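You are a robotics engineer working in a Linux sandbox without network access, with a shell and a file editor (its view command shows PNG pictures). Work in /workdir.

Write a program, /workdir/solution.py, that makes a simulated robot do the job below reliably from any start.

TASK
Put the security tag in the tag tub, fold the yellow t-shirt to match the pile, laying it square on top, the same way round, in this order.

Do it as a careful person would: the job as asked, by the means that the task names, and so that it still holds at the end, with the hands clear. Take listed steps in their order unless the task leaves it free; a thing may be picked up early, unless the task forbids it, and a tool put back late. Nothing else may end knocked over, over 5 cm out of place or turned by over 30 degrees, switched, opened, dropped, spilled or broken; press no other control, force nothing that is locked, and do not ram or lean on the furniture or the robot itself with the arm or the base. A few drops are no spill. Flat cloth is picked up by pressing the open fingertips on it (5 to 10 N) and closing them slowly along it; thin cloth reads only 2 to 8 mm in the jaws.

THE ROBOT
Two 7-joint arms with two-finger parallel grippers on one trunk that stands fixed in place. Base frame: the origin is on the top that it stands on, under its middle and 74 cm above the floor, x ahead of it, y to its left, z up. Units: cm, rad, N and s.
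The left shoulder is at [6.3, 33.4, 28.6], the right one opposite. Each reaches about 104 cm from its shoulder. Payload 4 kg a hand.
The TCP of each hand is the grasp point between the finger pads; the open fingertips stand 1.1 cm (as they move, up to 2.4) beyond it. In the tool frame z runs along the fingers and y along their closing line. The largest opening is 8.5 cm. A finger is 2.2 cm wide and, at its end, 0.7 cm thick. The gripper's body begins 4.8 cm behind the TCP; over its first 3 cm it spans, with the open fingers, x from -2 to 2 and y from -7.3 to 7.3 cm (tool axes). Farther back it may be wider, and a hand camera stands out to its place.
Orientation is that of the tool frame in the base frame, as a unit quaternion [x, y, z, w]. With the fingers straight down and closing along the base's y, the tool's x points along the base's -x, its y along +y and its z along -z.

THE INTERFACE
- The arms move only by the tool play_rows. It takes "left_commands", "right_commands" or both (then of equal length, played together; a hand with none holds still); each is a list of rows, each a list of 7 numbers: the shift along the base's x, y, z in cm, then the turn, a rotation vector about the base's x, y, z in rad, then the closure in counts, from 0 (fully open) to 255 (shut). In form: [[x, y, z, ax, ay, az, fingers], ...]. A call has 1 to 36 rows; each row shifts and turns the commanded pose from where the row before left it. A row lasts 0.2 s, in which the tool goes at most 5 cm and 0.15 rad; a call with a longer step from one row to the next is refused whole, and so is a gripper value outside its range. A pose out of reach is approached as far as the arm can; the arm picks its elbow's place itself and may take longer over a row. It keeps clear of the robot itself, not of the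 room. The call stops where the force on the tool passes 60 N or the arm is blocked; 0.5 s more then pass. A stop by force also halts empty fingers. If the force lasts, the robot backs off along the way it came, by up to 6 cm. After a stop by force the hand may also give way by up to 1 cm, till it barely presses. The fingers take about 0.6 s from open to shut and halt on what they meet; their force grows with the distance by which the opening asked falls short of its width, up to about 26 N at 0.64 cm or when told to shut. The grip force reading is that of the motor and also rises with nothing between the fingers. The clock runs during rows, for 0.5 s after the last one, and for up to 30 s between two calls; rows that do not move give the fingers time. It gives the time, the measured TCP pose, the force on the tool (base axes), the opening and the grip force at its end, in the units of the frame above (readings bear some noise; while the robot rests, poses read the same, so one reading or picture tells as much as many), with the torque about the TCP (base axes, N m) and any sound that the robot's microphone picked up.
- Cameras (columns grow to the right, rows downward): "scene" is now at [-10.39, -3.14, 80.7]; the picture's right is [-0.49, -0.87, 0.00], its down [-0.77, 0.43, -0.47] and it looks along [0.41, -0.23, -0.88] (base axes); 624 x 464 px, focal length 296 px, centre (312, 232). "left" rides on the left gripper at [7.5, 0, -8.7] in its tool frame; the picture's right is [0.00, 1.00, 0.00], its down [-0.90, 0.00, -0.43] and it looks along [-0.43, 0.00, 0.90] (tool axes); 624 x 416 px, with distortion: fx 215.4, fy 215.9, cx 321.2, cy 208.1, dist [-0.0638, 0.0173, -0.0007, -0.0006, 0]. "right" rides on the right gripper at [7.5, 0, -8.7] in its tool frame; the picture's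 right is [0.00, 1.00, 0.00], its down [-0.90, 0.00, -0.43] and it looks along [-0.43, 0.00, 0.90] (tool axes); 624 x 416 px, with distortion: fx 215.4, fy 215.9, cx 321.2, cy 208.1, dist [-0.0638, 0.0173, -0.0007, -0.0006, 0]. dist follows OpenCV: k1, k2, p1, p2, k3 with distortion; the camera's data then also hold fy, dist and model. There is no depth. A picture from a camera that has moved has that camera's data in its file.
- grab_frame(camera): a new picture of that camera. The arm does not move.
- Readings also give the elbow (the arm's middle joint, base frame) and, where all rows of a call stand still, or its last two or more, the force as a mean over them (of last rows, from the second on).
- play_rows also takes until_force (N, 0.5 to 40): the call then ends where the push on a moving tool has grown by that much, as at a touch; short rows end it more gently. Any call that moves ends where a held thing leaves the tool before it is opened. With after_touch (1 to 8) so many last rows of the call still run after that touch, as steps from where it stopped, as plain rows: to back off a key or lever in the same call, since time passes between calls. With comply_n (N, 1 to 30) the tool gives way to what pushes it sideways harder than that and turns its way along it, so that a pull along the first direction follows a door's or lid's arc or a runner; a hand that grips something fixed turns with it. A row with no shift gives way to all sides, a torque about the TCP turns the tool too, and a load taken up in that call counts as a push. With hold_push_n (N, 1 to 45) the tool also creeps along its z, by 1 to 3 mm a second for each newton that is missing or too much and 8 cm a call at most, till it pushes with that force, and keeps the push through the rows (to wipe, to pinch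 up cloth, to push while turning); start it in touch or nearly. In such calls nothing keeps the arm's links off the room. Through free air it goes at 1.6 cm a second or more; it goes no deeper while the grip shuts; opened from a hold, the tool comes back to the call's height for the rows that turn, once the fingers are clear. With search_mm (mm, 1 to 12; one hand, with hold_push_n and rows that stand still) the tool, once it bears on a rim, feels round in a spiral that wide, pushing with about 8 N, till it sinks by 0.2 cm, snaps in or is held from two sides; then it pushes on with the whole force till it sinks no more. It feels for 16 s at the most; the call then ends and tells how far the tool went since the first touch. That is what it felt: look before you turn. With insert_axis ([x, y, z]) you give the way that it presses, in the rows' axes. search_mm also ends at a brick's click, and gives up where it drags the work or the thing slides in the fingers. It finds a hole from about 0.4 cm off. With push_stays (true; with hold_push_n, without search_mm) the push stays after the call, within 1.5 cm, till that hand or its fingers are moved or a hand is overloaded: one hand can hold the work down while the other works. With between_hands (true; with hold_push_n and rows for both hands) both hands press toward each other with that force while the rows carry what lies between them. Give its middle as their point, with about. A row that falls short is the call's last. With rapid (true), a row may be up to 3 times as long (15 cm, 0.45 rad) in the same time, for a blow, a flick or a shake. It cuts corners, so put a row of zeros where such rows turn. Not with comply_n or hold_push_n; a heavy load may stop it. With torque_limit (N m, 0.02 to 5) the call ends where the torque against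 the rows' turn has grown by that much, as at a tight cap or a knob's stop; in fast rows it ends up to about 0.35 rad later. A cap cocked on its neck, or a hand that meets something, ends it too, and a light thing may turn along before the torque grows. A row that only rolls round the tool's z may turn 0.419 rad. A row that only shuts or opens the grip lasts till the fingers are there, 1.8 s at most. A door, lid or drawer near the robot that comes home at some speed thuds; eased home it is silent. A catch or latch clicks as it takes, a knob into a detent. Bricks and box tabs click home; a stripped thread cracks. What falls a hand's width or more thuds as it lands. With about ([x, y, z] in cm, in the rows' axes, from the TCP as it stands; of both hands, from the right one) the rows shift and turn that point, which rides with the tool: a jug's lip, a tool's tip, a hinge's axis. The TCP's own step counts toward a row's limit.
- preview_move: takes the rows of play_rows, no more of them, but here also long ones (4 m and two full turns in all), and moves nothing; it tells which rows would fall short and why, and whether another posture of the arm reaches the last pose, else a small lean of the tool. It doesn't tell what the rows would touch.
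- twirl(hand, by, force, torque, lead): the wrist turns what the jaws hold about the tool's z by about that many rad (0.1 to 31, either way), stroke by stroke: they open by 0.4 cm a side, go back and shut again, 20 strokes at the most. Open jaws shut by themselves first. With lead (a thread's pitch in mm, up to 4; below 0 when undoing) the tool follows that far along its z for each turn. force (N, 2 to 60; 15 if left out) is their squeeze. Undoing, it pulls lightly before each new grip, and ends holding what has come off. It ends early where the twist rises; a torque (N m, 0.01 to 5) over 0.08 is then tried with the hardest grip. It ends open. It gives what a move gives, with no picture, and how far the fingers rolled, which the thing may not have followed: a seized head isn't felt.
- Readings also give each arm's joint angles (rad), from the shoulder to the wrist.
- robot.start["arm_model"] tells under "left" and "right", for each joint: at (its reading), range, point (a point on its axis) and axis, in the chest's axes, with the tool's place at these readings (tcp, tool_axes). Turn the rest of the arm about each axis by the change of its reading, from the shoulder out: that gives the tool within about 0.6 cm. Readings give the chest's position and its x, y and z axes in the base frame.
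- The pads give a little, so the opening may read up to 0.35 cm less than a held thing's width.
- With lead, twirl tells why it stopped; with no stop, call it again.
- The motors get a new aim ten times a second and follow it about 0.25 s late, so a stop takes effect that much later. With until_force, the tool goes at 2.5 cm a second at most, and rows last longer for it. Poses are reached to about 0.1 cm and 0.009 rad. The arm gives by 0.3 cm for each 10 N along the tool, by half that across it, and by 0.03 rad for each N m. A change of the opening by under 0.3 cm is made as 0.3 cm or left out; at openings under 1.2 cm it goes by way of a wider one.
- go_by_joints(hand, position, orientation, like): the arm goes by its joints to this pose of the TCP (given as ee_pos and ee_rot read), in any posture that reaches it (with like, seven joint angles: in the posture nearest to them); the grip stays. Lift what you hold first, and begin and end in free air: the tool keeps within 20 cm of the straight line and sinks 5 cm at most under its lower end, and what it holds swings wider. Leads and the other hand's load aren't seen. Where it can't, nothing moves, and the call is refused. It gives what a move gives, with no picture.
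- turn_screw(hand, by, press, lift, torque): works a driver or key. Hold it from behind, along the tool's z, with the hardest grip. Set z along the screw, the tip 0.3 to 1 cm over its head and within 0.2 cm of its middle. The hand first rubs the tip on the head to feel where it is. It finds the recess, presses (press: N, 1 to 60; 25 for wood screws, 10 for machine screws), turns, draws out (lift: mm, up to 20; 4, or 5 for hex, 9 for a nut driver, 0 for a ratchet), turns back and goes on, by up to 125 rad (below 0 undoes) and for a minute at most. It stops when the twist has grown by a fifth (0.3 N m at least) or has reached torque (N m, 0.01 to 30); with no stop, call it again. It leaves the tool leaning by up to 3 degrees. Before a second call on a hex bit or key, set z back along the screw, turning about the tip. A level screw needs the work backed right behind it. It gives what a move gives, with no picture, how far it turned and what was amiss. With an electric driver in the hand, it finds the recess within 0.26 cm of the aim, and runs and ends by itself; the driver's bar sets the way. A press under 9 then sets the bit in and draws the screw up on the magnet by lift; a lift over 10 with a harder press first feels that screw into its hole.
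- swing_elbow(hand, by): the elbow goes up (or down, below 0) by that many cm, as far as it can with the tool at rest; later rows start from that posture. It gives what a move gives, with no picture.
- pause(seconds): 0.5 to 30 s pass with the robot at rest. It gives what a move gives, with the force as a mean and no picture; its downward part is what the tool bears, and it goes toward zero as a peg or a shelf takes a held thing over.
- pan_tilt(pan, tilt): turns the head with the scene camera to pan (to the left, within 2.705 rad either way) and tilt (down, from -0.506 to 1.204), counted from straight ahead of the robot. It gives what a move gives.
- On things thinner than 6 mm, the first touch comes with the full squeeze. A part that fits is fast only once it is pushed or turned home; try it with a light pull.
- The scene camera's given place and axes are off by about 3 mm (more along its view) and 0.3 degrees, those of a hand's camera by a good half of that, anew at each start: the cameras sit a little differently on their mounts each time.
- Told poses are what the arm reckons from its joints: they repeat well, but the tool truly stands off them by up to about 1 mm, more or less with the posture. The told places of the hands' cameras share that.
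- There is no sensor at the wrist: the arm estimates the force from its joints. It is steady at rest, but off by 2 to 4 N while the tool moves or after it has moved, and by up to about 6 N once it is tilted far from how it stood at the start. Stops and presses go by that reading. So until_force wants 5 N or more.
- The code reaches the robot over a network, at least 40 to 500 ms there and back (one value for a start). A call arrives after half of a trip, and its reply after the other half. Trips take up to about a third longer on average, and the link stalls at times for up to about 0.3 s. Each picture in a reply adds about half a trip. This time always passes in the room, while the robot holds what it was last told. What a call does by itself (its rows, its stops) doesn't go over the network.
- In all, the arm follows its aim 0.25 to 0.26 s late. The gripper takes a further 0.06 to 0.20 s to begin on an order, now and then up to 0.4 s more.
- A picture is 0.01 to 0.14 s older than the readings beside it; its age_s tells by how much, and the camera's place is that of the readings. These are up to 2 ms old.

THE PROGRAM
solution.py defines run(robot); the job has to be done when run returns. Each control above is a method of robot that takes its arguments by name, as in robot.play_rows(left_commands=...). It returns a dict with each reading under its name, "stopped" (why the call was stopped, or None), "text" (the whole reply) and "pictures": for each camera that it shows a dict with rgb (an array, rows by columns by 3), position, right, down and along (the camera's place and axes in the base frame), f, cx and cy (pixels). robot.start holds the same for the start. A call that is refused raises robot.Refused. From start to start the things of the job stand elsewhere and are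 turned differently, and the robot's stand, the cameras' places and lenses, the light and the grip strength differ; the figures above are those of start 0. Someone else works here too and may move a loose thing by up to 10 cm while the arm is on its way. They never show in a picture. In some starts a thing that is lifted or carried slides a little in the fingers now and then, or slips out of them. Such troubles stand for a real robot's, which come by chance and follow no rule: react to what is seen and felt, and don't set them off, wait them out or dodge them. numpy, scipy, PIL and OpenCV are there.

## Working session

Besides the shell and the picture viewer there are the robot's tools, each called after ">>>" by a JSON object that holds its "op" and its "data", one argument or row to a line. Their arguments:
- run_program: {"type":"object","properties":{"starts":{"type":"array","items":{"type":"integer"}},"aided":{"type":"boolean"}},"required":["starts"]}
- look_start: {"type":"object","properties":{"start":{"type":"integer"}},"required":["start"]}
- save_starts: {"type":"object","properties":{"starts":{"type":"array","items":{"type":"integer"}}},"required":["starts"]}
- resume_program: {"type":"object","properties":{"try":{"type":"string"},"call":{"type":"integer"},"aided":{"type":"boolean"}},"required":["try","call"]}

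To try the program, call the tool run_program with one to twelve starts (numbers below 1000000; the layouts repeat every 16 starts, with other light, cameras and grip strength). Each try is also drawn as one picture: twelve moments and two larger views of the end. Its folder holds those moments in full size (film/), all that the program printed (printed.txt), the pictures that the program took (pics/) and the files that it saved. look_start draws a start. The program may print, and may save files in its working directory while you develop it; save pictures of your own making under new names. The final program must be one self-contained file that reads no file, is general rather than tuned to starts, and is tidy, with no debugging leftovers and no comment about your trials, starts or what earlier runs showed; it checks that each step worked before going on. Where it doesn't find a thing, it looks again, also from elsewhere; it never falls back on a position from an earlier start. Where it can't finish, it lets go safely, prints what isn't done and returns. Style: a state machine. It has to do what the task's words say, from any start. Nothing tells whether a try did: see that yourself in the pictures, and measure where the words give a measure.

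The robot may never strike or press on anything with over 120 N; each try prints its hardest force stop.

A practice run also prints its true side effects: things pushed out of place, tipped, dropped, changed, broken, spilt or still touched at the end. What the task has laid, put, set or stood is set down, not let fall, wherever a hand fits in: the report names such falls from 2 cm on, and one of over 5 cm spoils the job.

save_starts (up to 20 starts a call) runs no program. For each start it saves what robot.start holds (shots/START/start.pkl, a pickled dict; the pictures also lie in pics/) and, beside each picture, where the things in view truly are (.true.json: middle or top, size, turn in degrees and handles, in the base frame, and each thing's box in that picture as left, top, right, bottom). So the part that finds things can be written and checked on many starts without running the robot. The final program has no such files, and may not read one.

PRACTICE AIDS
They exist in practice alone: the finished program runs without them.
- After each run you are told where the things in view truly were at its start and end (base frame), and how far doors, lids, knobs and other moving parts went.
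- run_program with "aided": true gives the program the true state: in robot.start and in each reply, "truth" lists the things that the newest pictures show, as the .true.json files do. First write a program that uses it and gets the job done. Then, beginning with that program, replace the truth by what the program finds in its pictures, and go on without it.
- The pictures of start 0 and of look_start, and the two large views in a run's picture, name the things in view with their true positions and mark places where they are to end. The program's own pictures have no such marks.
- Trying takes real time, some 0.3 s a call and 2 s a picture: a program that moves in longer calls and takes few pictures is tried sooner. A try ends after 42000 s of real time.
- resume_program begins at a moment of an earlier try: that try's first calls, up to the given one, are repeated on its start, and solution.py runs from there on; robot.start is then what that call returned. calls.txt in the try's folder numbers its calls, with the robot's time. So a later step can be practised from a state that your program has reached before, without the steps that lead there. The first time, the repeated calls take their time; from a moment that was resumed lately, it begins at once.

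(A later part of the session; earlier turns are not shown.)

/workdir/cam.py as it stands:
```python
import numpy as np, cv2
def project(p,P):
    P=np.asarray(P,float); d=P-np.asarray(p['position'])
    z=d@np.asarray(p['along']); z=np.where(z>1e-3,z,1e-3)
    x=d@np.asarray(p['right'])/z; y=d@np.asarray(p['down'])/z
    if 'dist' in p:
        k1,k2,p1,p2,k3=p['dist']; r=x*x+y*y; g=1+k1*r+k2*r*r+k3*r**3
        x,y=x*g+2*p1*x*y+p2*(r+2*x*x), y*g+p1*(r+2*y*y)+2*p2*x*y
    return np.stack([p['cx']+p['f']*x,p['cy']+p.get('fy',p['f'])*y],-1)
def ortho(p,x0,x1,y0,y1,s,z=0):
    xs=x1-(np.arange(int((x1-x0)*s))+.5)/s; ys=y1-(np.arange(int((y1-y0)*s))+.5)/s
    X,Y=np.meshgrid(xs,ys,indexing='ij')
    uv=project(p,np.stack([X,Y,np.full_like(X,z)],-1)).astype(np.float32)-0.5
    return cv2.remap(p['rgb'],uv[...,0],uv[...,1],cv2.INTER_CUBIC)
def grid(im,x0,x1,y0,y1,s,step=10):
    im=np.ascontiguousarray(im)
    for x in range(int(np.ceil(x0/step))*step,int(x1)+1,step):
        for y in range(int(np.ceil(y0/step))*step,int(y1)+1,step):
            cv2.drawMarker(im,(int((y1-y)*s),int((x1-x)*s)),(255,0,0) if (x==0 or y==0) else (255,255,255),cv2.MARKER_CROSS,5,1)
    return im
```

```bash
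cd /workdir; ls; ls dev runs | head -120; cat dev/lib1.py
```

```text
cam.py
dev
mk.sh
mont.py
ov.py
pics
runs
shots
solution.py
start0
v
dev:
e1.py
e2.py
e3.py
e4.py
e5.py
e6.py
e7.py
e8.py
lib0.py
lib1.py
mock.py

runs:
002_start14
003_start14
004_start14
005_start14
006_start1
006_start10
006_start13
006_start2
006_start4
006_start6
008_start110
008_start126
008_start14
008_start142
008_start158
008_start174
008_start190
008_start30
008_start46
008_start62
008_start78
008_start94
010_start109
010_start125
010_start126
010_start13
010_start14
010_start45
010_start46
010_start61
010_start62
010_start77
010_start78
010_start94
import numpy as np, cv2, time, pickle, json, builtins
from scipy.spatial.transform import Rotation as Rot
def print(*a, **k):
    with open('log.txt', 'a') as f: builtins.print(*a, **k, file=f)

HANDS = ('left', 'right')
SIDE = {'left': 1, 'right': -1}
OTHER = {'left': 'right', 'right': 'left'}
DOWN = Rot.from_quat([0, 1, 0, 0])
SHOULDER = {'left': np.array([6.0, 33.0, 28.6]), 'right': np.array([6.0, -33.0, 28.6])}
TIP = 2.4
WRIST = 30.95 + TIP
def wrap(a): return (a + 180.0) % 360.0 - 180.0
def unit(deg): return np.array([np.cos(np.radians(deg)), np.sin(np.radians(deg))])
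def azim(v): return float(np.degrees(np.arctan2(v[1], v[0])))
def norm(v): return np.linalg.norm(v, axis=-1)
def tilt(lean): return Rot.from_rotvec(np.radians([lean[1], -lean[0], 0]))
def orient(yaw, lean=(0, 0)): return tilt(lean) * Rot.from_euler('z', yaw, degrees=True) * DOWN
def axis_of(lean):
    lean = np.radians(lean); a = norm(lean)[..., None]
    return np.concatenate([lean*np.sinc(a/np.pi), -np.cos(a)], -1)
def split(R):
    z = R.apply([0, 0, 1]); a = np.degrees(np.arccos(np.clip(-z[2], -1, 1))); n = np.hypot(z[0], z[1])
    lean = z[:2] / n * a if n > 1e-9 else np.zeros(2)
    return float(np.degrees((tilt(lean).inv() * R * DOWN.inv()).as_rotvec()[2])), lean
def wrist(p, lean): return np.asarray(p[:3], float) - WRIST*axis_of(np.asarray(lean, float))
def neutral(h, p, lean=(0, 0)): return azim(wrist(p, lean)[:2] - SHOULDER[h][:2]) + 180.0
def count(width): return int(np.clip(np.interp(width, [0, 2.7, 4.5, 5.2, 8.5], [228, 172, 120, 100, 0]), 0, 255))
def shortening(width): return float(np.interp(width, [0, 2, 3.5, 5.2, 7, 8.5], [0, 0.02, 0.1, 0.3, 0.75, 1.3]))
GRID = np.array([(a, b) for a in range(-72, 73, 2) for b in range(-72, 73, 2) if a*a+b*b <= 72*72], float)
def aim(h, p, wish=(0, 0), along=None):
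    wish = np.asarray(wish, float); p = np.asarray(p[:3], float)
    L = np.vstack([wish, GRID]) if along is None else np.vstack([wish, np.outer(np.arange(-60, 61), unit(along))])
    ax = axis_of(L); w = p - WRIST*ax; span = norm(w - SHOULDER[h])
    bad = np.maximum(26.5 - span, 0) + np.maximum(span - 70, 0)
    for back, r in ((6, 4), (12, 6), (20, 6), (27, 5), (WRIST, 5.5)):
        q = p - back*ax
        bad += np.maximum(r + 6 - norm(q[:, :2]), 0)
        bad += np.maximum(r + 7.5 - norm(q[:, :2] - SHOULDER[OTHER[h]][:2]), 0)
        bad += np.maximum(r + 6 - norm(q - np.c_[np.tile(SHOULDER[h][:2], (len(q), 1)), np.minimum(q[:, 2], 33)]), 0)
    d = w[:, :2] - SHOULDER[h][:2]; t = np.clip(-(d@SHOULDER[h][:2])/np.maximum((d*d).sum(1), 1e-6), 0, 1)
    bad += np.maximum(11 - norm(SHOULDER[h][:2] + t[:, None]*d), 0) + 20*((w[:, 0] < 6) & (w[:, 1]*SIDE[h] < 0))
    return L[np.argmin(norm(L - wish) + 40*bad)]

class W:
    def __init__(s, p=None, yaw=None, lean=None, g=None, z=None, d=None, fix=False):
        s.p, s.yaw, s.lean, s.g, s.z, s.d, s.fix = p, yaw, lean, g, z, d, fix

class Bot:
    def __init__(s, robot):
        s.r = robot; s.last = dict(robot.start); s.cmd = {}; s.wish = {}; s.n = 0
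        for h in HANDS:
            g = 255 if s.last[h+'_finger_force'] > 15 else count(s.last[h+'_grip_width'])
            s.cmd[h] = np.array([*s.measured(h), g]); s.wish[h] = s.cmd[h][4:6].copy()
        s.show(robot.start)
    def note(s, rep, what=''):
        s.last = {**s.last, **rep}
        if rep.get('stopped'): print('STOPPED', what, rep['stopped'][:150])
        return rep
    def pos(s, h): return s.cmd[h][:3].copy()
    def force(s, h): return np.array(s.last[h+'_force'], float)
    def width(s, h): return s.last[h+'_grip_width']
    def measured(s, h):
        yaw, lean = split(Rot.from_quat(s.last[h+'_ee_rot'])); p = np.array(s.last[h+'_ee_pos']) + TIP*axis_of(lean)
        q7 = np.degrees(s.last[h+'_joint angles'][6])
        guess = neutral(h, p, lean) + (-q7 if h == 'left' else q7)
        return np.array([*p, guess + wrap(yaw - guess), *lean])
    def best_yaw(s, h, p, yaw):
        n = neutral(h, p, aim(h, p)); return n + wrap(2*(yaw - n))/2
    def targets(s, h, pts):
        out = [s.cmd[h].copy()]
        for w in pts:
            t = out[-1].copy()
            if w.p is not None: t[:len(w.p)] = w.p
            if w.d is not None: t[:3] += w.d
            if w.z is not None: t[2] = w.z
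            if w.lean is not None: t[4:6] = s.wish[h] = np.array(w.lean, float)
            if not w.fix: t[4:6] = aim(h, t, s.wish[h])
            if w.yaw is not None: n = neutral(h, t, t[4:6]); t[3] = n + wrap(w.yaw - n)
            if w.g is not None: t[6] = w.g
            out.append(t)
        return out
    def path(s, left=None, right=None, v=4.5, w=0.14, n=1, **kw):
        T = {h: s.targets(h, p if isinstance(p, list) else [p]) for h, p in (('left', left), ('right', right)) if p is not None}
        m = max(len(t) for t in T.values()) - 1
        for t in T.values(): t += [t[-1]]*(m+1-len(t))
        ns = [n]*m if np.isscalar(n) else list(n)
        vs = [v]*m if np.isscalar(v) else list(v)
        for t in T.values():
            for i in range(m):
                d = t[i+1]-t[i]
                ns[i] = max(ns[i], int(np.ceil(norm(d[:3])/vs[i] - 1e-6)), int(np.ceil(np.radians(norm(d[3:6]))*1.03/w - 1e-6)))
        while True:
            S = {h: [t[0]] + [t[i] + (t[i+1]-t[i])*(k+1)/ns[i] for i in range(m) for k in range(ns[i])] for h, t in T.items()}
            rows = {}
            for h, X in S.items():
                Rs = [orient(x[3], x[4:6]) for x in X]; Ps = [x[:3] - TIP*axis_of(x[4:6]) for x in X]
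                rows[h] = [[*map(float, Ps[k+1]-Ps[k]), *map(float, (Rs[k+1]*Rs[k].inv()).as_rotvec()), int(round(X[k+1][6]))] for k in range(len(X)-1)]
            bad = {int(np.searchsorted(np.cumsum(ns), k, side='right')) for r in rows.values() for k, x in enumerate(r) if norm(x[3:6]) > 0.149 or norm(x[:3]) > 4.95}
            if not bad: break
            for i in bad: ns[i] += 1
        for i in range(0, sum(ns), 36):
            t = time.time(); j = min(i+36, sum(ns))
            rep = s.note(s.r.play_rows(**{h+'_commands': r[i:j] for h, r in rows.items()}, **kw)); s.n += 1
            txt = []; s.err = 0
            for h in rows:
                c = S[h][j].copy(); me = s.measured(h); err = norm(c[:3]-me[:3]); s.err = max(s.err, err)
                if rep.get('stopped') or 'hold_push_n' in kw or (err > 0.4 and norm(s.force(h)) < 4) or err > 1.5: c[:6] = me
                s.cmd[h] = c
                txt.append(f'{h[0]} {np.round(me[:3], 1).tolist()} {np.round(me[3:6]).tolist()} F{rep[h+"_force"]} w{rep[h+"_grip_width"]}' + (f' ERR{err:.1f}' if err > 0.6 else ''))
            print(f'#{s.n} t={rep["t"]} rows={j-i} real={time.time()-t:.0f}', *txt)
            if s.err > 1 or rep.get('stopped'): print('TEXT', str(rep.get('text'))[:500].replace('\n', ' | '))
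            s.show(rep)
            if rep.get('stopped'): break
        return rep
    def go(s, h, *pts, **kw):
        return s.path(**{h: list(pts)}, **kw)
    def show(s, rep):
        for th in rep.get('truth') or []:
            if 'own_corners' in th:
                if th['own_corners'] != getattr(s, 'sh', {}).get('own_corners'):
                    print('     hem', th['own_corners'][:2], 'slv', th['own_corners'][2:], 'neck', th['neck'], 'top', th['top_z'], 'open', th['lies_open'])
                s.sh = th; s.c = np.array(th['own_corners']+[th['neck']])
    def pic(s, cam, name=None):
        rep = s.note(s.r.grab_frame(camera=cam)); s.n += 1
        p = rep['pictures'][cam]
        print(f'#{s.n} pic {cam} {name}'); s.show(rep)
        if name: pickle.dump({**p, 'truth': rep.get('truth')}, open(name+'.pkl', 'wb')); cv2.imwrite(name+'.png', p['rgb'][:, :, ::-1])
        return p
    def head(s, pan, tilt):
        s.n += 1
        return s.note(s.r.pan_tilt(pan=pan, tilt=tilt))
    def pause(s, t):
        s.n += 1
        rep = s.note(s.r.pause(seconds=t)); s.show(rep)
        return rep

def variant(robot):
    return int(np.argmin(np.abs(np.array(FS)-robot.start['pictures']['scene']['f'])))
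def project(p,P):
    P=np.asarray(P,float); d=P-np.asarray(p['position'])
    z=d@np.asarray(p['along']); z=np.where(z>1e-3,z,1e-3)
    x=d@np.asarray(p['right'])/z; y=d@np.asarray(p['down'])/z
    if 'dist' in p:
        k1,k2,p1,p2,k3=p['dist']; r=x*x+y*y; g=1+k1*r+k2*r*r+k3*r**3
        x,y=x*g+2*p1*x*y+p2*(r+2*x*x), y*g+p1*(r+2*y*y)+2*p2*x*y
    return np.stack([p['cx']+p['f']*x,p['cy']+p.get('fy',p['f'])*y],-1)
def yellow_pts(p, c, r, z=0.5):
    g = np.arange(-r, r+.01, .25); X, Y = np.meshgrid(g, g); k = X*X+Y*Y <= r*r
    P = np.stack([X[k]+c[0], Y[k]+c[1], np.full(k.sum(), z)], 1)
    uv = np.round(project(p, P)-.5).astype(int); H, Wd = p['rgb'].shape[:2]
    ok = (uv[:,0]>=0)&(uv[:,0]<Wd)&(uv[:,1]>=0)&(uv[:,1]<H); P, uv = P[ok], uv[ok]
    c3 = cv2.GaussianBlur(p['rgb'], (3,3), 0.7)[uv[:,1], uv[:,0]].astype(float)
    return P[(c3[:,2] < 0.55*c3[:,0]) & (c3[:,1] > 0.55*c3[:,0])][:, :2]
def inward(p, c, default):
    Q = yellow_pts(p, c, 5.0)
    return default if len(Q) < 10 else azim(Q.mean(0)-np.asarray(c)[:2])

def pinch(b, spots, width=5.0, press=0.05, via=8):
    A, B = {}, {}
    for h, sp in spots.items():
        xy, yaw = sp[:2]
        lean = aim(h, (*xy, 0), sp[2] if len(sp) > 2 else (0, 0), along=yaw)
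        ax = axis_of(lean); rise = 1.1*norm(ax[:2])
        at = lambda w, dz: np.array([*xy, rise+dz]) + ax*shortening(w)
        A[h] = [W(at(width, via), yaw=yaw, lean=lean, g=count(width), fix=True), W(at(width, 1.2), fix=True)]
        B[h] = [W(at(width, -press), fix=True)] + [W(at(w, -press)+(*(0.06*(-1)**i*unit(yaw)), 0), g=count(w) if w > 0 else 255, fix=True) for i, w in enumerate(np.linspace(width, 0, 6)[1:])] + [W(d=(0,0,0.12), fix=True)]
    b.path(**A)
    b.path(**B, n=[2,1,1,1,1,1,2])
    return all(b.width(h) > 0.1 for h in spots)
def let_go(b, dirs, up=7, sweep=2.5):
    b.path(**{h: [W(g=count(2.2), d=(*(0.4*d), 0), fix=True), W(d=(*(sweep*d), 0.5), fix=True), W(d=(*(1.0*d), up))] for h, d in dirs.items()}, n=[3,2,2])
def arc(P, Q, height, lean=None, zend=1.0, base=(0, 0)):
    z0 = P[2]; P = np.array(P[:2]); Q = np.array(Q[:2]); out = []
    for f, hh in ((0.12,0.55),(0.35,0.92),(0.6,0.95),(0.85,0.55),(1,0)):
        out.append(W((*(P+(Q-P)*f), z0+(zend-z0)*f+height*hh), lean=None if lean is None else np.array(lean)*f+base))
    return out
def things(robot):
    return {t['name']+('_top' if 'top' in t else ''): t for t in robot.start['truth']}
```

```bash
cd /workdir; cat dev/e8.py; cat dev/mock.py; cat mk.sh
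```

```text
FS = [313.5,249.3,265.7,238.1,298.4,321.9, 309.3,273.5,233.0,253.4,293.7,277.7]
# starts 12,28,60,108,156,172, 14,30,62,110,142,190
def run(robot):
    k = variant(robot); b = Bot(robot); A = k < 6; k %= 6; print('variant', A, k)
    T = things(robot); sg = 1 if A else -1
    yc = 12 if A else -7
    H1, H2 = ('left', 'right') if A else ('right', 'left')
    tag, tub = T['security tag'], T['tag tub_top']
    PARK = {'left': (38, yc+38, 24), 'right': (38, yc-38, 24)}
    def park(): b.path(**{h: W(PARK[h], yaw=180, lean=(0,0)) for h in HANDS})
    p = tag['centre'][:2]; h = H2
    b.path(**{H1: W((26, 58, 34) if A else (30,-45,34), yaw=180)})
    b.go(h, W((*p, 18), yaw=b.best_yaw(h, (*p, 2), tag['yaw']), g=count(5.5)))
    b.go(h, W(z=0.3, lean=aim(h, (*p, 0.3), along=tag['yaw']), fix=True), W(g=255, fix=True), n=[1,4])
    p = tub['top'][:2]
    b.go(h, W(z=14), W((*p, 14), lean=(0,0), yaw=b.best_yaw(h, (*p, 2), tub['yaw'])), W(z=1.2), W(g=count(4.2)), W(z=20), n=[1,1,1,3,1])
    b.pic(H1, 'pile')
    tops = [t for t in b.last.get('truth', []) if 'folded' in t['name']]
    top = max(tops, key=lambda t: t['centre'][2]) if tops else {'centre': [25, 58], 'yaw': 100 if A else -78}
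    Pc, c = np.array(top['centre'][:2], float), unit(top['yaw']+90); print('pile', top)
    b.head(0.1 if A else -0.1, 1.15)
    own = np.array(T['yellow t-shirt']['own_corners'])[:, :2]; a = azim(own[2]-own[0])
    p1, inw = own[2]+2.43*unit(a-12.4), a+156.8
    yaw = b.best_yaw(H1, (*p1, 0), inw); yawA = 270 if abs(wrap(yaw-inw)) < 90 else 90
    if not A: yawA += 180
    b.path(**{H1: W((*p1, 18), yaw=yaw), H2: W(PARK[H2], yaw=180+sg*50)})
    if not pinch(b, {H1: (p1, yaw)}): print('MISS'); return
    xh = 29
    b.go(H1, W((p1[0]+3, p1[1]+2, 22)), W((xh,yc-sg*15,49.5), yaw=yawA, lean=(0,0)), W(), n=[5,7,5])
    print('azimuth', azim(b.c[3]-b.c[0]))
    b.go(H1, W((xh,yc-sg*15,44)), W((xh,yc-sg*7,39.5)), W((xh,yc+sg*3,33.5)), W((xh,yc+sg*15,22.5)), v=3.5)
    p = b.pic('scene', 'a0')
    q = b.c[3][:2]; d = inward(p, q, 90*sg); print('inward', d)
    if not pinch(b, {H2: (q+1.3*unit(d), d+180)}): print('MISS'); return
    X = (lambda x: x+5) if A else (lambda x: 56.5-x)
    dz = 6.5; half = 20.0
    b.path(**{H1: [W((32,yc+sg*17,31)), W((X(42),yc+sg*half,33.5)), W()], H2: [W((30,yc-sg*16,20), lean=(0,0)), W((X(42),yc-sg*half,33.5+dz), yaw=180+90*sg), W()]}, v=4, n=[1,1,3])
    lay = [(41,27.5,20,1),(36,23,20,1),(27,18.5,20,1),(20,13,19,.8),(17,6.5,16,.4),(16,1.5,14,0)]
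    b.path(**{H1: [W((X(x),yc+sg*y,z)) for x,z,y,f in lay], H2: [W((X(x),yc-sg*y,z+dz*f)) for x,z,y,f in lay]}, v=3.5)
    b.path(**{h: [W(g=count(3), d=(0,0,0.6)), W(d=(0,0,10)), W((36,yc+SIDE[h]*32,22))] for h in HANDS}, n=[3,1,1])
    b.pic('scene', 'a2')
    e = sorted(b.c[:2, :2], key=lambda q: q[1]); R, L = e
    print('hem', L, R, norm(L-R))
    if norm(L-R) < 22: return
    u = (L-R)/norm(L-R); v = np.array([-u[1], u[0]])*sg
    if not pinch(b, {'left': (L-1.5*u+1.0*v, azim(u)), 'right': (R+1.5*u+1.0*v, azim(u)+180)}): print('MISS'); return
    half = (norm(L-R)-3)/2+0.3
    def both(pts, **kw):
        return b.path(**{h: [W((X(q[0]), yc+SIDE[h]*(q[2] if len(q) > 2 else half), q[1]), yaw=180-90*SIDE[h], lean=(0,0)) for q in pts] for h in HANDS}, **kw)
    both([(29,12),(27,32),(30,44),(43,44),(43,44)], v=4, n=[1,1,1,1,3])
    b.pic('scene', 'a3')
    land = [(43,43),(37,40),(30,36.5),(22,31.5)]
    flat = not A and k in (1, 2, 4, 5); gamma = k == 3
    if flat: both(land+[(16,24),(9,15),(4,7),(3,0.8)], v=3.5)
    elif gamma: both(land+[(17,24),(14,18.5),(17,15),(24,10),(30,4),(32,1.0)], v=3.5)
    else: both(land+[(18,25),(15,18,12),(20,9,12),(16,1.5,12)], v=3.5)
    let_go(b, {h: np.array([sg*(1. if gamma else -1.), 0]) for h in HANDS}, sweep=1.5)
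    park()
    p = b.pic('scene', 'a5')
    v = np.array([sg, 0.]); u = np.array([0, 1.])
    def outline(p):
        Q = yellow_pts(p, (X(26), yc), 26); Q = Q[np.abs(Q[:, 1]-yc) < 24]
        return Q@v, Q@u
    s, t = outline(p)
    top = np.percentile(s[np.abs(t-yc) < 8], 99.8)
    band = np.abs(top-s-17) < 1; uc = (t[band].min()+t[band].max())/2
    print('collar', top, 'centre', uc, 'body', t[band].max()-t[band].min())
    F = lambda U, D: v*(top-D)+u*(uc+U)
    def edge(p, sd, d0, d1):
        s, t = outline(p); m = (top-s > d0) & (top-s < d1); U = (t[m]-uc)*sd; e = U > U.max()-0.5
        return U.max(), float(np.mean(top-s[m][e]))
    def fold_pair(p, d0, d1, uf, width=5.0, lean=35):
        E = {h: edge(p, SIDE[h], d0, d1) for h in HANDS}; print('edges', E)
        pinch(b, {h: (F(SIDE[h]*(E[h][0]-1.0), E[h][1]), 180) for h in HANDS}, width=width)
        for h in HANDS:
            sd = SIDE[h]; Ug = E[h][0]-1.0
            kw = {h: arc(b.pos(h), F(sd*(2*uf-Ug), E[h][1]), 0.8*(Ug-uf), lean=sd*u*lean)}
            if h == 'left': kw['right'] = [W(lean=u*f*lean) for f in (.3, .6, .9)]
            b.path(**kw, v=3)
            let_go(b, {h: -sd*u}, sweep=1.5)
            b.go(h, W(PARK[h], lean=(0,0)))
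    uf = [9.4, 9.0, 9.4, 9.2, 9.2, 9.2][k]
    if gamma:
        fold_pair(p, 19, 21, uf-0.3); p = b.pic('scene', 'a6')
    if k == (4 if A else 5):
        fold_pair(p, 15, 17, uf-0.3, width=4.0); p = b.pic('scene', 'a6')
    fold_pair(p, 3, 13, uf, width=4.0 if k % 2 else 5.0)
    p = b.pic('scene', 'a7')
    if not A and k in (2, 4):
        fold_pair(p, 31, 33, uf-0.3, width=4.0); p = b.pic('scene', 'a6')
    far = H2; near = H1; yaw = 180+90*sg
    leans = lambda: {far: SIDE[far]*-u*22, near: SIDE[near]*-u*15}
    def two(points, width=5.0):
        b.path(**{h: W((*(points[h]+SIDE[h]*u*3), 14), yaw=yaw, lean=leans()[h], fix=True) for h in HANDS})
        return pinch(b, {h: (points[h], yaw, leans()[h]) for h in HANDS}, width=width)
    t3 = gamma or (not A and k == 4)
    if not A and k == 4:
        s, t = outline(p); end = top-s[np.abs(t-uc) < 7].min()
        two({h: F(SIDE[h]*6.5, end-1.2) for h in HANDS})
        D = 2*(end-2.0-22.3)
        b.path(**{h: arc(b.pos(h), b.pos(h)[:2]+D*v, 0.38*D, zend=2) for h in HANDS}, v=3)
        let_go(b, {h: v for h in HANDS}, sweep=1.5)
        park(); p = b.pic('scene', 'a8')
    s, t = outline(p); ug = [6.5, 5.8, 7.2, 6.8, 6.5, 6.5][k]
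    if t3:
        end = top-s[np.abs(t-uc) < 7].min(); band = np.abs(top-s-(end-4)) < 1
    else:
        band = np.abs(top-s-8) < 1
    um = (t[band].min()+t[band].max())/2-uc; print('strip', t[band].max()-t[band].min(), um)
    pts = {}
    for h in HANDS:
        m = np.abs(t-uc-um-SIDE[h]*ug) < 0.8
        pts[h] = F(um+SIDE[h]*ug, top-s[m].min()-1.5) if t3 else F(um+SIDE[h]*ug, top-s[m].max()+1.5)
    two(pts, 5.5)
    on_table = A and k == 5
    if on_table: Pc, c = np.array([30., yc+6]), unit(180)
    z0 = 0 if on_table else 6.3
    n = np.array([-c[1], c[0]]); n *= np.sign(n[1])
    def carry(path, **kw):
        out = {h: [] for h in HANDS}
        for mid, z, nn, *lead in path:
            for h in HANDS:
                wish = -SIDE[h]*nn*(22 if h == far else 15)+(lead[0] if lead else 0)
                out[h].append(W((*(mid+SIDE[h]*(ug+0.2)*nn), z), yaw=yaw+wrap(azim(nn)-90), lean=wish))
        return b.path(**out, **kw)
    m0 = (b.pos('left')+b.pos('right'))[:2]/2
    if t3:
        carry([(m0+v*3, 9, u), (m0+v*10, 20, u), (m0+v*12, 30, u)], v=4)
        b.pic('scene', 'a9')
        carry([(Pc+c*14, z0+24, n)]*2, v=4, n=[1,3])
        carry([(Pc+c*s_, z0+h_, n, c*l) for s_, h_, l in ((13,22,0),(9,19.5,0),(3,15.5,8),(-4,8.5,18),(-8,3.5,28),(-9.3,1.5,30))], v=3)
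        let_go(b, {h: -c for h in HANDS}, sweep=1.5)
    else:
        carry([(m0-v*2, 8, u), (m0-v*8, 20, u), (m0-v*12, 34, u), (m0-v*12, 47, u), (m0-v*12, 47, u)], v=4, n=[1,1,1,1,3])
        b.pic('scene', 'a9')
        carry([((Pc+c*9+m0-v*12)/2+(4,0), 48, u)]+[(Pc+c*9, z0+41, n)]*2, v=4, n=[1,1,4])
        carry([(Pc+c*s_, z0+h_, n) for s_, h_ in ((5,38.2),(0,34.5),(-6,29),(-11,24),(-12,22.5))], v=3)
        b.pic('scene', 'a10')
        carry([(Pc+c*s_, z0+h_, n, -c*l) for s_, h_, l in ((-8,20,0),(-2,16,6),(4,10,16),(8,4,26),(9.3,1.8,30))], v=3)
        let_go(b, {h: c for h in HANDS}, sweep=1.5)
    b.path(**{near: [W(d=(0,0,8)), W((*(Pc+(6*0,0)), 32), yaw=180, lean=(0,0))], far: [W(d=(*(SIDE[far]*n*12),8)), W(PARK[far], yaw=180, lean=(0,0))]})
    b.pic(near, 'b0')
import sys, pickle, json, glob, numpy as np, os
from scipy.spatial.transform import Rotation as Rot
sys.path.insert(0,'/workdir')
import solution as S
class Mock:
    class Refused(Exception): pass
    def __init__(s, k, truths):
        s.start = pickle.load(open(f'/workdir/shots/{k}/start.pkl','rb'))
        T = []
        for f in glob.glob(f'/workdir/shots/{k}/pics/*scene.true.json'): T += json.load(open(f))['things']
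        s.start['truth'] = T; s.st = dict(s.start); s.truths = truths; s.t = 0; s.np = 0
    def rep(s): return {**s.st, 't': round(s.t,1), 'stopped': None}
    def play_rows(s, left_commands=None, right_commands=None, **kw):
        n = len(left_commands or right_commands); assert 1 <= n <= 36
        worst = 99
        for i in range(n):
            for h, rows in (('left', left_commands), ('right', right_commands)):
                if not rows: continue
                r = rows[i]; assert np.linalg.norm(r[:3]) <= 5.0001 and np.linalg.norm(r[3:6]) <= .15, r
                s.st[h+'_ee_pos'] = list(np.array(s.st[h+'_ee_pos'])+r[:3])
                s.st[h+'_ee_rot'] = (Rot.from_rotvec(r[3:6])*Rot.from_quat(s.st[h+'_ee_rot'])).as_quat()
                s.st[h+'_grip_width'] = 0.3 if r[6] > 220 else 5
            def balls(h):
                R = Rot.from_quat(s.st[h+'_ee_rot']); p = np.array(s.st[h+'_ee_pos'])
                B = np.array([[0,0,0,2.5],[0,3.5,-6,3],[0,-3.5,-6,3],[0,0,-11,4.5],[7.5,0,-9,2.5],[-6,0,-10,2],[0,0,-18,4.7],[5.5,0,-18,3.5],[0,0,-25,4.7],[0,0,-31,5.5]])
                return p+R.apply(B[:,:3]), B[:,3]
            (a, ra), (c, rc) = balls('left'), balls('right')
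            worst = min(worst, (np.linalg.norm(a[:,None]-c[None],axis=2)-ra[:,None]-rc[None]).min())
        if worst < 1.5: S.print('   CLEARANCE', round(worst,1))
        for h in ('left','right'):
            s.st[h+'_ee_pos'] = np.round(s.st[h+'_ee_pos'],3).tolist()
            yaw, lean = S.split(Rot.from_quat(s.st[h+'_ee_rot'])); d = S.wrap(yaw-S.neutral(h, np.array(s.st[h+'_ee_pos'])+2.4*S.axis_of(lean), lean))
            if abs(d) > 145: S.print('   YAW', h, round(d))
            if np.hypot(*lean) > 45: S.print('   LEAN', h, np.round(lean))
            q = list(s.st[h+'_joint angles']); q[6] = np.radians(-d if h == 'left' else d); s.st[h+'_joint angles'] = q
        s.t += n*.2+.5
        return s.rep()
    def grab_frame(s, camera):
        s.np += 1
        tr = s.truths(s.np)
        if tr: s.st['truth'] = [{'name':'yellow t-shirt','own_corners':tr[:4],'neck':tr[4],'top_z':0,'lies_open':0}]
        p = dict(s.start['pictures']['scene']); p.update(position=[30,0,100], right=[0,-1,0], down=[-1,0,0], along=[0,0,-1], f=300); im = p['rgb']*0+np.array([80,100,130],np.uint8)
        import cv2
        cv2.fillPoly(im, [np.round(S.project(p, np.c_[s.poly, np.zeros(len(s.poly))])).astype(np.int32)], (200,170,20)); p['rgb'] = im
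        return {**s.rep(), 'pictures': {camera: p}}
    def pan_tilt(s, **k): return s.rep()
    def pause(s, seconds): s.t += seconds; return s.rep()

if __name__ == '__main__':
    os.makedirs('/tmp/mock', exist_ok=True); os.chdir('/tmp/mock')
    for k in map(int, sys.argv[1:]):
        A = k % 16 == 12; yc = 12 if A else -7; sg = 1 if A else -1
        X = (lambda x: x+5) if A else (lambda x: 56.5-x)
        def tr(n):
            if n <= 2: return [[30,yc-5,0],[30,yc+10,0],[29,yc+13,22],[29-sg*7,yc-sg*12,0],[30,yc,3]]
            return [[X(32),yc-15.5,0],[X(32),yc+15.5,0],[16,yc+13,2],[16,yc-14,0],[16,yc,3]]
        open('log.txt','w').close()
        m = Mock(k, tr)
        half = [(37.5,6),(33,16),(30,21),(25,18),(24,15.5),(14 if A else 2,15.5)]
        m.poly = [(X(x),yc+y) for x,y in half]+[(X(x),yc-y) for x,y in half[::-1]]
        S.run(m)
        L = open('log.txt').read().split('\n')
        print('=====', k, L[0] if 'variant' in L[0] else L[1], 't', round(m.t))
        for i, l in enumerate(L):
            if l.startswith('   CL') or l.startswith('   YAW') or l.startswith('   LEAN'): print(l, '|', next((x for x in L[i:] if x.startswith('#')), '').replace(' F[0.0, 0.0, 0.0]','')[:170])
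#!/bin/bash
cat dev/lib1.py dev/$1.py > solution.py
```

```bash
cd /workdir; cat mont.py ov.py; ls runs/010_start46 runs/010_start46/pics | head -70; cat runs/010_start46/log.txt | cut -c1-220 | tail -70
```

```text
import sys,cv2,numpy as np
def mont(files,out,cols=2,scale=1.0,label=True):
    ims=[]
    for f in files:
        im=cv2.imread(f)
        if im is None: print('missing',f); continue
        if scale!=1: im=cv2.resize(im,None,fx=scale,fy=scale,interpolation=cv2.INTER_AREA if scale<1 else cv2.INTER_CUBIC)
        if label: cv2.putText(im,'/'.join(f.split('/')[-2:])[-28:-4],(4,14),0,0.45,(0,0,255),1)
        ims.append(im)
    H=max(i.shape[0] for i in ims);W=max(i.shape[1] for i in ims)
    rows=(len(ims)+cols-1)//cols
    o=np.zeros((rows*H,cols*W,3),np.uint8)
    for k,i in enumerate(ims): o[k//cols*H:k//cols*H+i.shape[0],k%cols*W:k%cols*W+i.shape[1]]=i
    cv2.imwrite(out,o)
if __name__=='__main__':
    mont(sys.argv[3:],'/workdir/v/m.png',int(sys.argv[1]),float(sys.argv[2]))
import sys,pickle,numpy as np,cv2
from cam import *
# usage: ov.py x0 x1 y0 y1 scale z cols files...
x0,x1,y0,y1,s,z=map(float,sys.argv[1:7]); cols=int(sys.argv[7])
ims=[]
for f in sys.argv[8:]:
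    p=pickle.load(open(f,'rb'))
    im=grid(ortho(p,x0,x1,y0,y1,s,z),x0,x1,y0,y1,s,5 if s>7 else 10)[:,:,::-1].copy()
    for t in (p.get('truth') or []):
        if 'own_corners' in t:
            for i,c in enumerate(t['own_corners']+[t['neck']]):
                q=(int((y1-c[1])*s),int((x1-c[0])*s)); cv2.circle(im,q,2,(255,0,0),-1); cv2.putText(im,str(i),q,0,.5,(255,0,0),1)
    cv2.putText(im,'/'.join(f.split('/')[-2:])[:-4],(4,14),0,0.45,(0,0,255),1)
    ims.append(im)
while len(ims)%cols: ims.append(ims[0]*0)
cv2.imwrite('v/m.png',np.vstack([np.hstack(ims[i:i+cols]) for i in range(0,len(ims),cols)]))
runs/010_start46:
a0.pkl
a0.png
a1.pkl
a1.png
a2.pkl
a2.png
a3.pkl
a3.png
a5.pkl
a5.png
a5h.pkl
a5h.png
a6.pkl
a6.png
a7.pkl
a7.png
a7h.pkl
a7h.png
a8.pkl
a8.png
a8h.pkl
a8h.png
a9.pkl
a9.png
b0.pkl
b0.png
calls.txt
film
film.png
log.txt
pics
printed.txt
solution.py

runs/010_start46/pics:
000_left.json
000_left.png
000_right.json
000_right.png
000_scene.json
000_scene.png
016_scene.json
016_scene.png
021_scene.json
021_scene.png
025_scene.json
025_scene.png
030_scene.json
030_scene.png
036_scene.json
036_scene.png
038_right.json
038_right.png
052_scene.json
052_scene.png
066_scene.json
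066_scene.png
068_right.json
068_right.png
077_scene.json
077_scene.png
079_right.json
079_right.png
084_scene.json
084_scene.png
090_right.json
090_right.png
sleeves 34.00132350365203 neck 35.85360035858043
#26 t=98.8 rows=8 real=5 r [28.01, -7.03, 29.96] [180.0, -0.0, 0.0] F[-1.3, -0.1, -0.1] w2.59
#27 pic right a5h
#28 t=101.9 rows=8 real=5 r [35.97, -37.92, 23.85] [180.0, -0.0, 0.0] F[-1.7, -0.2, -1.6] w2.59
#29 t=104.8 rows=10 real=11 l [26.38, 12.54, 3.18] [179.0, -0.0, 0.0] F[0.9, 2.4, 0.6] w5.05 r [25.91, -24.97, 3.35] [179.0, -10.0, 0.0] F[-2.1, 0.7, -0.3] w5.0
     hem [[53.5, -21.2, 0.2], [54.5, 7.3, 0.2]] slv [[24.6, 10.9, 0.1], [24.9, -23.4, 0.1]] neck [18.1, -4.4, 0.2] top 3.2 open 0.82
#30 t=108.4 rows=7 real=69 l [26.51, 12.17, 2.72] [179.0, -0.0, -1.0] F[1.0, -1.5, 15.0] w0.51 r [26.05, -24.71, 2.84] [179.0, -10.0, 1.0] F[-0.8, 4.3, 15.4] w0.24
     hem [[53.5, -21.5, 0.2], [54.3, 7.3, 0.3]] slv [[24.9, 12.1, 0.2], [24.8, -25.3, 0.1]] neck [15.0, -5.9, 0.2] top 3.1 open 0.85
#31 t=111.0 rows=10 real=68 l [25.97, -5.91, 3.33] [179.0, -0.0, 0.0] F[0.3, 2.4, 2.3] w0.51
     hem [[53.5, -21.7, 0.2], [51.5, 7.9, 1.5]] slv [[24.4, -5.9, 0.8], [24.8, -25.3, 0.1]] neck [14.6, -6.9, 0.2] top 3.7 open 0.68
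#32 t=113.1 rows=7 real=57 l [25.86, -9.68, 10.99] [179.0, -0.0, -0.0] F[2.1, 2.1, 2.0] w2.65
     hem [[53.5, -21.7, 0.2], [51.6, 8.0, 1.3]] slv [[24.7, -7.0, 1.2], [24.7, -25.3, 0.1]] neck [14.6, -6.9, 0.2] top 3.7 open 0.69
#33 t=116.5 rows=13 real=75 l [35.98, 41.96, 23.88] [179.0, -0.0, -0.0] F[1.1, 2.2, 0.2] w2.65
#34 t=119.0 rows=10 real=56 r [26.02, -6.55, 3.32] [179.0, -10.0, 0.0] F[-2.5, -0.3, 3.6] w0.19
     hem [[50.1, -23.8, 0.2], [51.7, 8.0, 1.2]] slv [[24.8, -6.1, 0.6], [25.0, -9.1, 3.3]] neck [14.4, -6.4, 0.2] top 3.8 open 0.56
#35 t=122.0 rows=7 real=63 r [26.09, -2.82, 10.87] [179.0, -10.0, 1.0] F[-0.5, -0.7, -0.5] w2.65
     hem [[49.6, -23.8, 0.2], [52.2, 8.0, 1.2]] slv [[24.6, -4.7, 1.2], [24.6, -8.9, 3.9]] neck [14.2, -5.1, 0.2] top 4.4 open 0.57
#36 t=124.5 rows=9 real=7 r [35.96, -37.98, 23.83] [179.0, -0.0, 0.0] F[-1.7, 1.0, -1.6] w2.65
#37 pic scene a6
#38 t=127.6 rows=11 real=15 l [48.35, 6.51, 3.19] [179.0, -0.0, -0.0] F[0.8, 0.8, -0.5] w5.0
     hem [[49.6, -23.8, 0.2], [52.2, 7.9, 1.4]] slv [[24.6, -4.7, 1.2], [24.6, -8.9, 3.9]] neck [14.2, -5.1, 0.2] top 4.4 open 0.57
#39 t=134.6 rows=7 real=154 l [48.45, 6.38, 2.63] [179.0, 0.0, -0.0] F[0.0, 0.0, 5.3] w0.32
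     hem [[51.2, -22.4, 0.2], [51.7, 8.8, 2.5]] slv [[24.8, -4.7, 1.2], [24.7, -9.0, 3.9]] neck [14.2, -5.1, 0.2] top 4.4 open 0.57
#40 t=136.3 rows=5 real=38 l [48.2, -1.09, 3.31] [179.0, -0.0, 0.0] F[2.6, 2.6, 0.5] w0.27
     hem [[51.1, -22.4, 0.2], [50.8, 1.7, 3.4]] slv [[24.7, -4.7, 1.1], [24.7, -9.0, 3.9]] neck [14.2, -5.1, 0.2] top 4.4 open 0.54
#41 t=138.8 rows=7 real=51 l [48.09, -4.82, 10.89] [179.0, -0.0, 0.0] F[2.1, 0.2, -1.0] w2.59
     hem [[51.1, -22.4, 0.2], [52.0, -5.3, 1.6]] slv [[24.7, -4.7, 1.1], [24.7, -9.0, 3.9]] neck [14.2, -5.1, 0.2] top 4.4 open 0.54
#42 t=142.0 rows=12 real=10 l [36.06, 41.93, 23.87] [179.0, -0.0, 0.0] F[2.4, 1.8, 2.5] w2.59
#43 t=145.0 rows=8 real=23 r [47.73, -20.25, 3.2] [179.0, -0.0, -0.0] F[-0.8, 0.0, -0.5] w4.97
#44 t=148.0 rows=7 real=119 r [47.82, -20.1, 2.6] [179.0, 0.0, 0.0] F[-1.5, 1.1, 8.6] w0.32
     hem [[50.0, -22.2, 0.5], [52.7, -7.1, 1.6]] slv [[24.8, -4.7, 1.2], [24.4, -9.2, 3.8]] neck [14.2, -5.1, 0.2] top 4.4 open 0.53
#45 t=150.4 rows=5 real=82 r [47.8, -12.61, 3.09] [179.0, -0.0, 0.0] F[-2.1, -0.3, 1.1] w0.32
     hem [[50.0, -14.7, 1.2], [52.8, -7.0, 1.7]] slv [[24.8, -4.7, 1.2], [24.6, -9.1, 3.8]] neck [14.2, -5.1, 0.2] top 4.7 open 0.49
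#46 t=152.6 rows=7 real=39 r [47.88, -8.79, 10.79] [179.0, 0.0, 0.0] F[-1.6, 0.1, -2.1] w2.67
     hem [[51.3, -8.5, 1.7], [52.9, -7.0, 1.6]] slv [[24.8, -4.7, 1.2], [24.6, -9.1, 3.8]] neck [14.2, -5.1, 0.2] top 5.1 open 0.49
#47 t=155.5 rows=8 real=6 r [36.08, -37.99, 24.11] [179.0, -0.0, 0.0] F[-1.2, 1.3, -0.1] w2.67
#48 pic scene a7
#49 t=158.7 rows=8 real=8 r [28.1, -7.04, 30.03] [180.0, -0.0, 0.0] F[-2.0, 0.1, -1.3] w2.67
#50 pic right a7h
#51 t=161.6 rows=7 real=5 r [36.02, -33.91, 24.08] [180.0, -0.0, 0.0] F[-1.4, 0.5, 0.2] w2.67
#52 t=165.0 rows=14 real=10 l [53.25, -6.99, 3.19] [89.0, 0.0, -0.0] F[1.3, 1.6, 0.9] w5.0
     hem [[51.3, -8.5, 1.7], [52.1, -6.4, 2.2]] slv [[24.8, -4.7, 1.2], [24.6, -9.1, 3.8]] neck [14.2, -5.1, 0.2] top 5.1 open 0.49
#53 t=168.2 rows=7 real=71 l [53.29, -7.17, 2.77] [89.0, 0.0, -0.0] F[0.2, 2.5, 8.1] w0.41
     hem [[53.1, -8.9, 1.0], [53.2, -6.6, 1.6]] slv [[25.1, -4.7, 1.2], [24.9, -9.2, 3.8]] neck [14.5, -4.8, 0.2] top 4.8 open 0.48
#54 t=171.7 rows=15 real=107 l [27.25, -6.57, 4.17] [89.0, 0.0, 0.0] F[2.1, 2.7, 2.3] w0.41
     hem [[26.2, -8.7, 1.7], [27.1, -6.0, 3.0]] slv [[24.9, -4.8, 1.1], [25.1, -9.2, 3.6]] neck [14.4, -4.9, 0.2] top 5.5 open 0.31
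#55 t=174.3 rows=7 real=59 l [23.45, -6.42, 11.81] [89.0, 0.0, -0.0] F[1.2, 3.0, 0.3] w2.59
     hem [[24.7, -9.0, 2.2], [23.7, -5.5, 2.7]] slv [[23.4, -4.7, 1.2], [22.2, -9.5, 3.9]] neck [13.0, -4.5, 0.2] top 5.3 open 0.32
#56 t=178.0 rows=12 real=16 l [36.16, 41.95, 23.97] [180.0, 0.0, -0.0] F[2.1, 3.2, 0.1] w2.59 r [35.96, -37.95, 23.98] [180.0, -0.0, 0.0] F[-0.4, 1.4, -2.9] w2.67
     hem [[24.7, -9.0, 2.2], [23.7, -5.5, 2.7]] slv [[23.4, -4.7, 1.2], [22.2, -9.5, 4.0]] neck [13.0, -4.5, 0.2] top 5.3 open 0.32
#57 pic scene a8
#58 t=181.3 rows=8 real=6 r [22.04, -6.94, 28.02] [180.0, -0.0, 0.0] F[-2.2, -0.6, 0.3] w2.67
#59 pic right a8h
fold at 15.17597717716438 -0.24671378262830057 width 18.231187313701753 length 26.728394476432346
#60 t=186.0 rows=14 real=33 r [37.55, -6.65, 3.15] [89.0, 0.0, 0.0] F[-0.2, -0.1, 1.6] w6.08
     hem [[24.7, -9.0, 2.2], [23.7, -5.5, 2.7]] slv [[23.4, -4.7, 1.2], [22.2, -9.5, 3.9]] neck [13.0, -4.5, 0.2] top 5.3 open 0.32
#61 t=193.2 rows=7 real=167 r [37.66, -6.63, 2.77] [89.0, 0.0, 0.0] F[-1.7, 0.5, 6.7] w0.59
     hem [[26.9, -9.0, 2.1], [26.0, -5.5, 2.7]] slv [[25.6, -4.7, 1.2], [24.4, -9.5, 3.9]] neck [15.0, -4.4, 0.2] top 5.3 open 0.31
#62 t=195.9 rows=10 real=59 r [24.77, -6.39, 35.12] [89.0, 0.0, -0.0] F[-1.3, 1.0, -0.7] w0.59
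     hem [[19.1, -9.6, 15.9], [21.9, -6.2, 19.7]] slv [[21.9, -6.8, 18.4], [25.8, -15.3, 7.7]] neck [24.0, -8.2, 8.9] top 34.7 open 0.11
#63 pic scene a9
     hem [[19.0, -8.8, 15.9], [22.0, -6.0, 19.6]] slv [[22.0, -6.6, 18.3], [25.7, -14.8, 7.6]] neck [24.1, -8.2, 8.9] top 34.7 open 0.11
#64 t=199.7 rows=13 real=97 r [42.79, -41.36, 34.91] [102.0, 0.0, 0.0] F[-1.0, 1.1, -0.7] w0.59
     hem [[39.5, -45.5, 15.2], [36.0, -38.8, 16.3]] slv [[44.1, -35.9, 7.0], [47.8, -49.6, 7.7]] neck [40.8, -43.4, 8.7] top 34.5 open 0.13
#65 t=203.5 rows=15 real=139 r [18.44, -46.58, 9.28] [102.0, 16.0, 21.0] F[1.5, -0.7, 7.8] w0.51
     hem [[32.9, -47.2, 6.4], [28.3, -39.9, 6.4]] slv [[37.8, -31.1, 0.5], [40.9, -53.2, 0.5]] neck [40.5, -41.3, 4.1] top 10.2 open 0.35
#66 t=205.4 rows=7 real=43 r [14.52, -47.41, 16.79] [102.0, 15.0, 20.0] F[-2.0, -3.3, -0.9] w2.65
     hem [[32.9, -47.2, 6.4], [28.3, -39.9, 6.4]] slv [[37.7, -31.1, 0.4], [40.9, -53.3, 0.4]] neck [40.4, -41.4, 4.1] top 10.3 open 0.36
#67 t=207.9 rows=5 real=9 r [28.55, -44.42, 30.07] [102.0, 0.0, 0.0] F[-0.5, 1.1, -1.0] w2.65
#68 pic right b0
```

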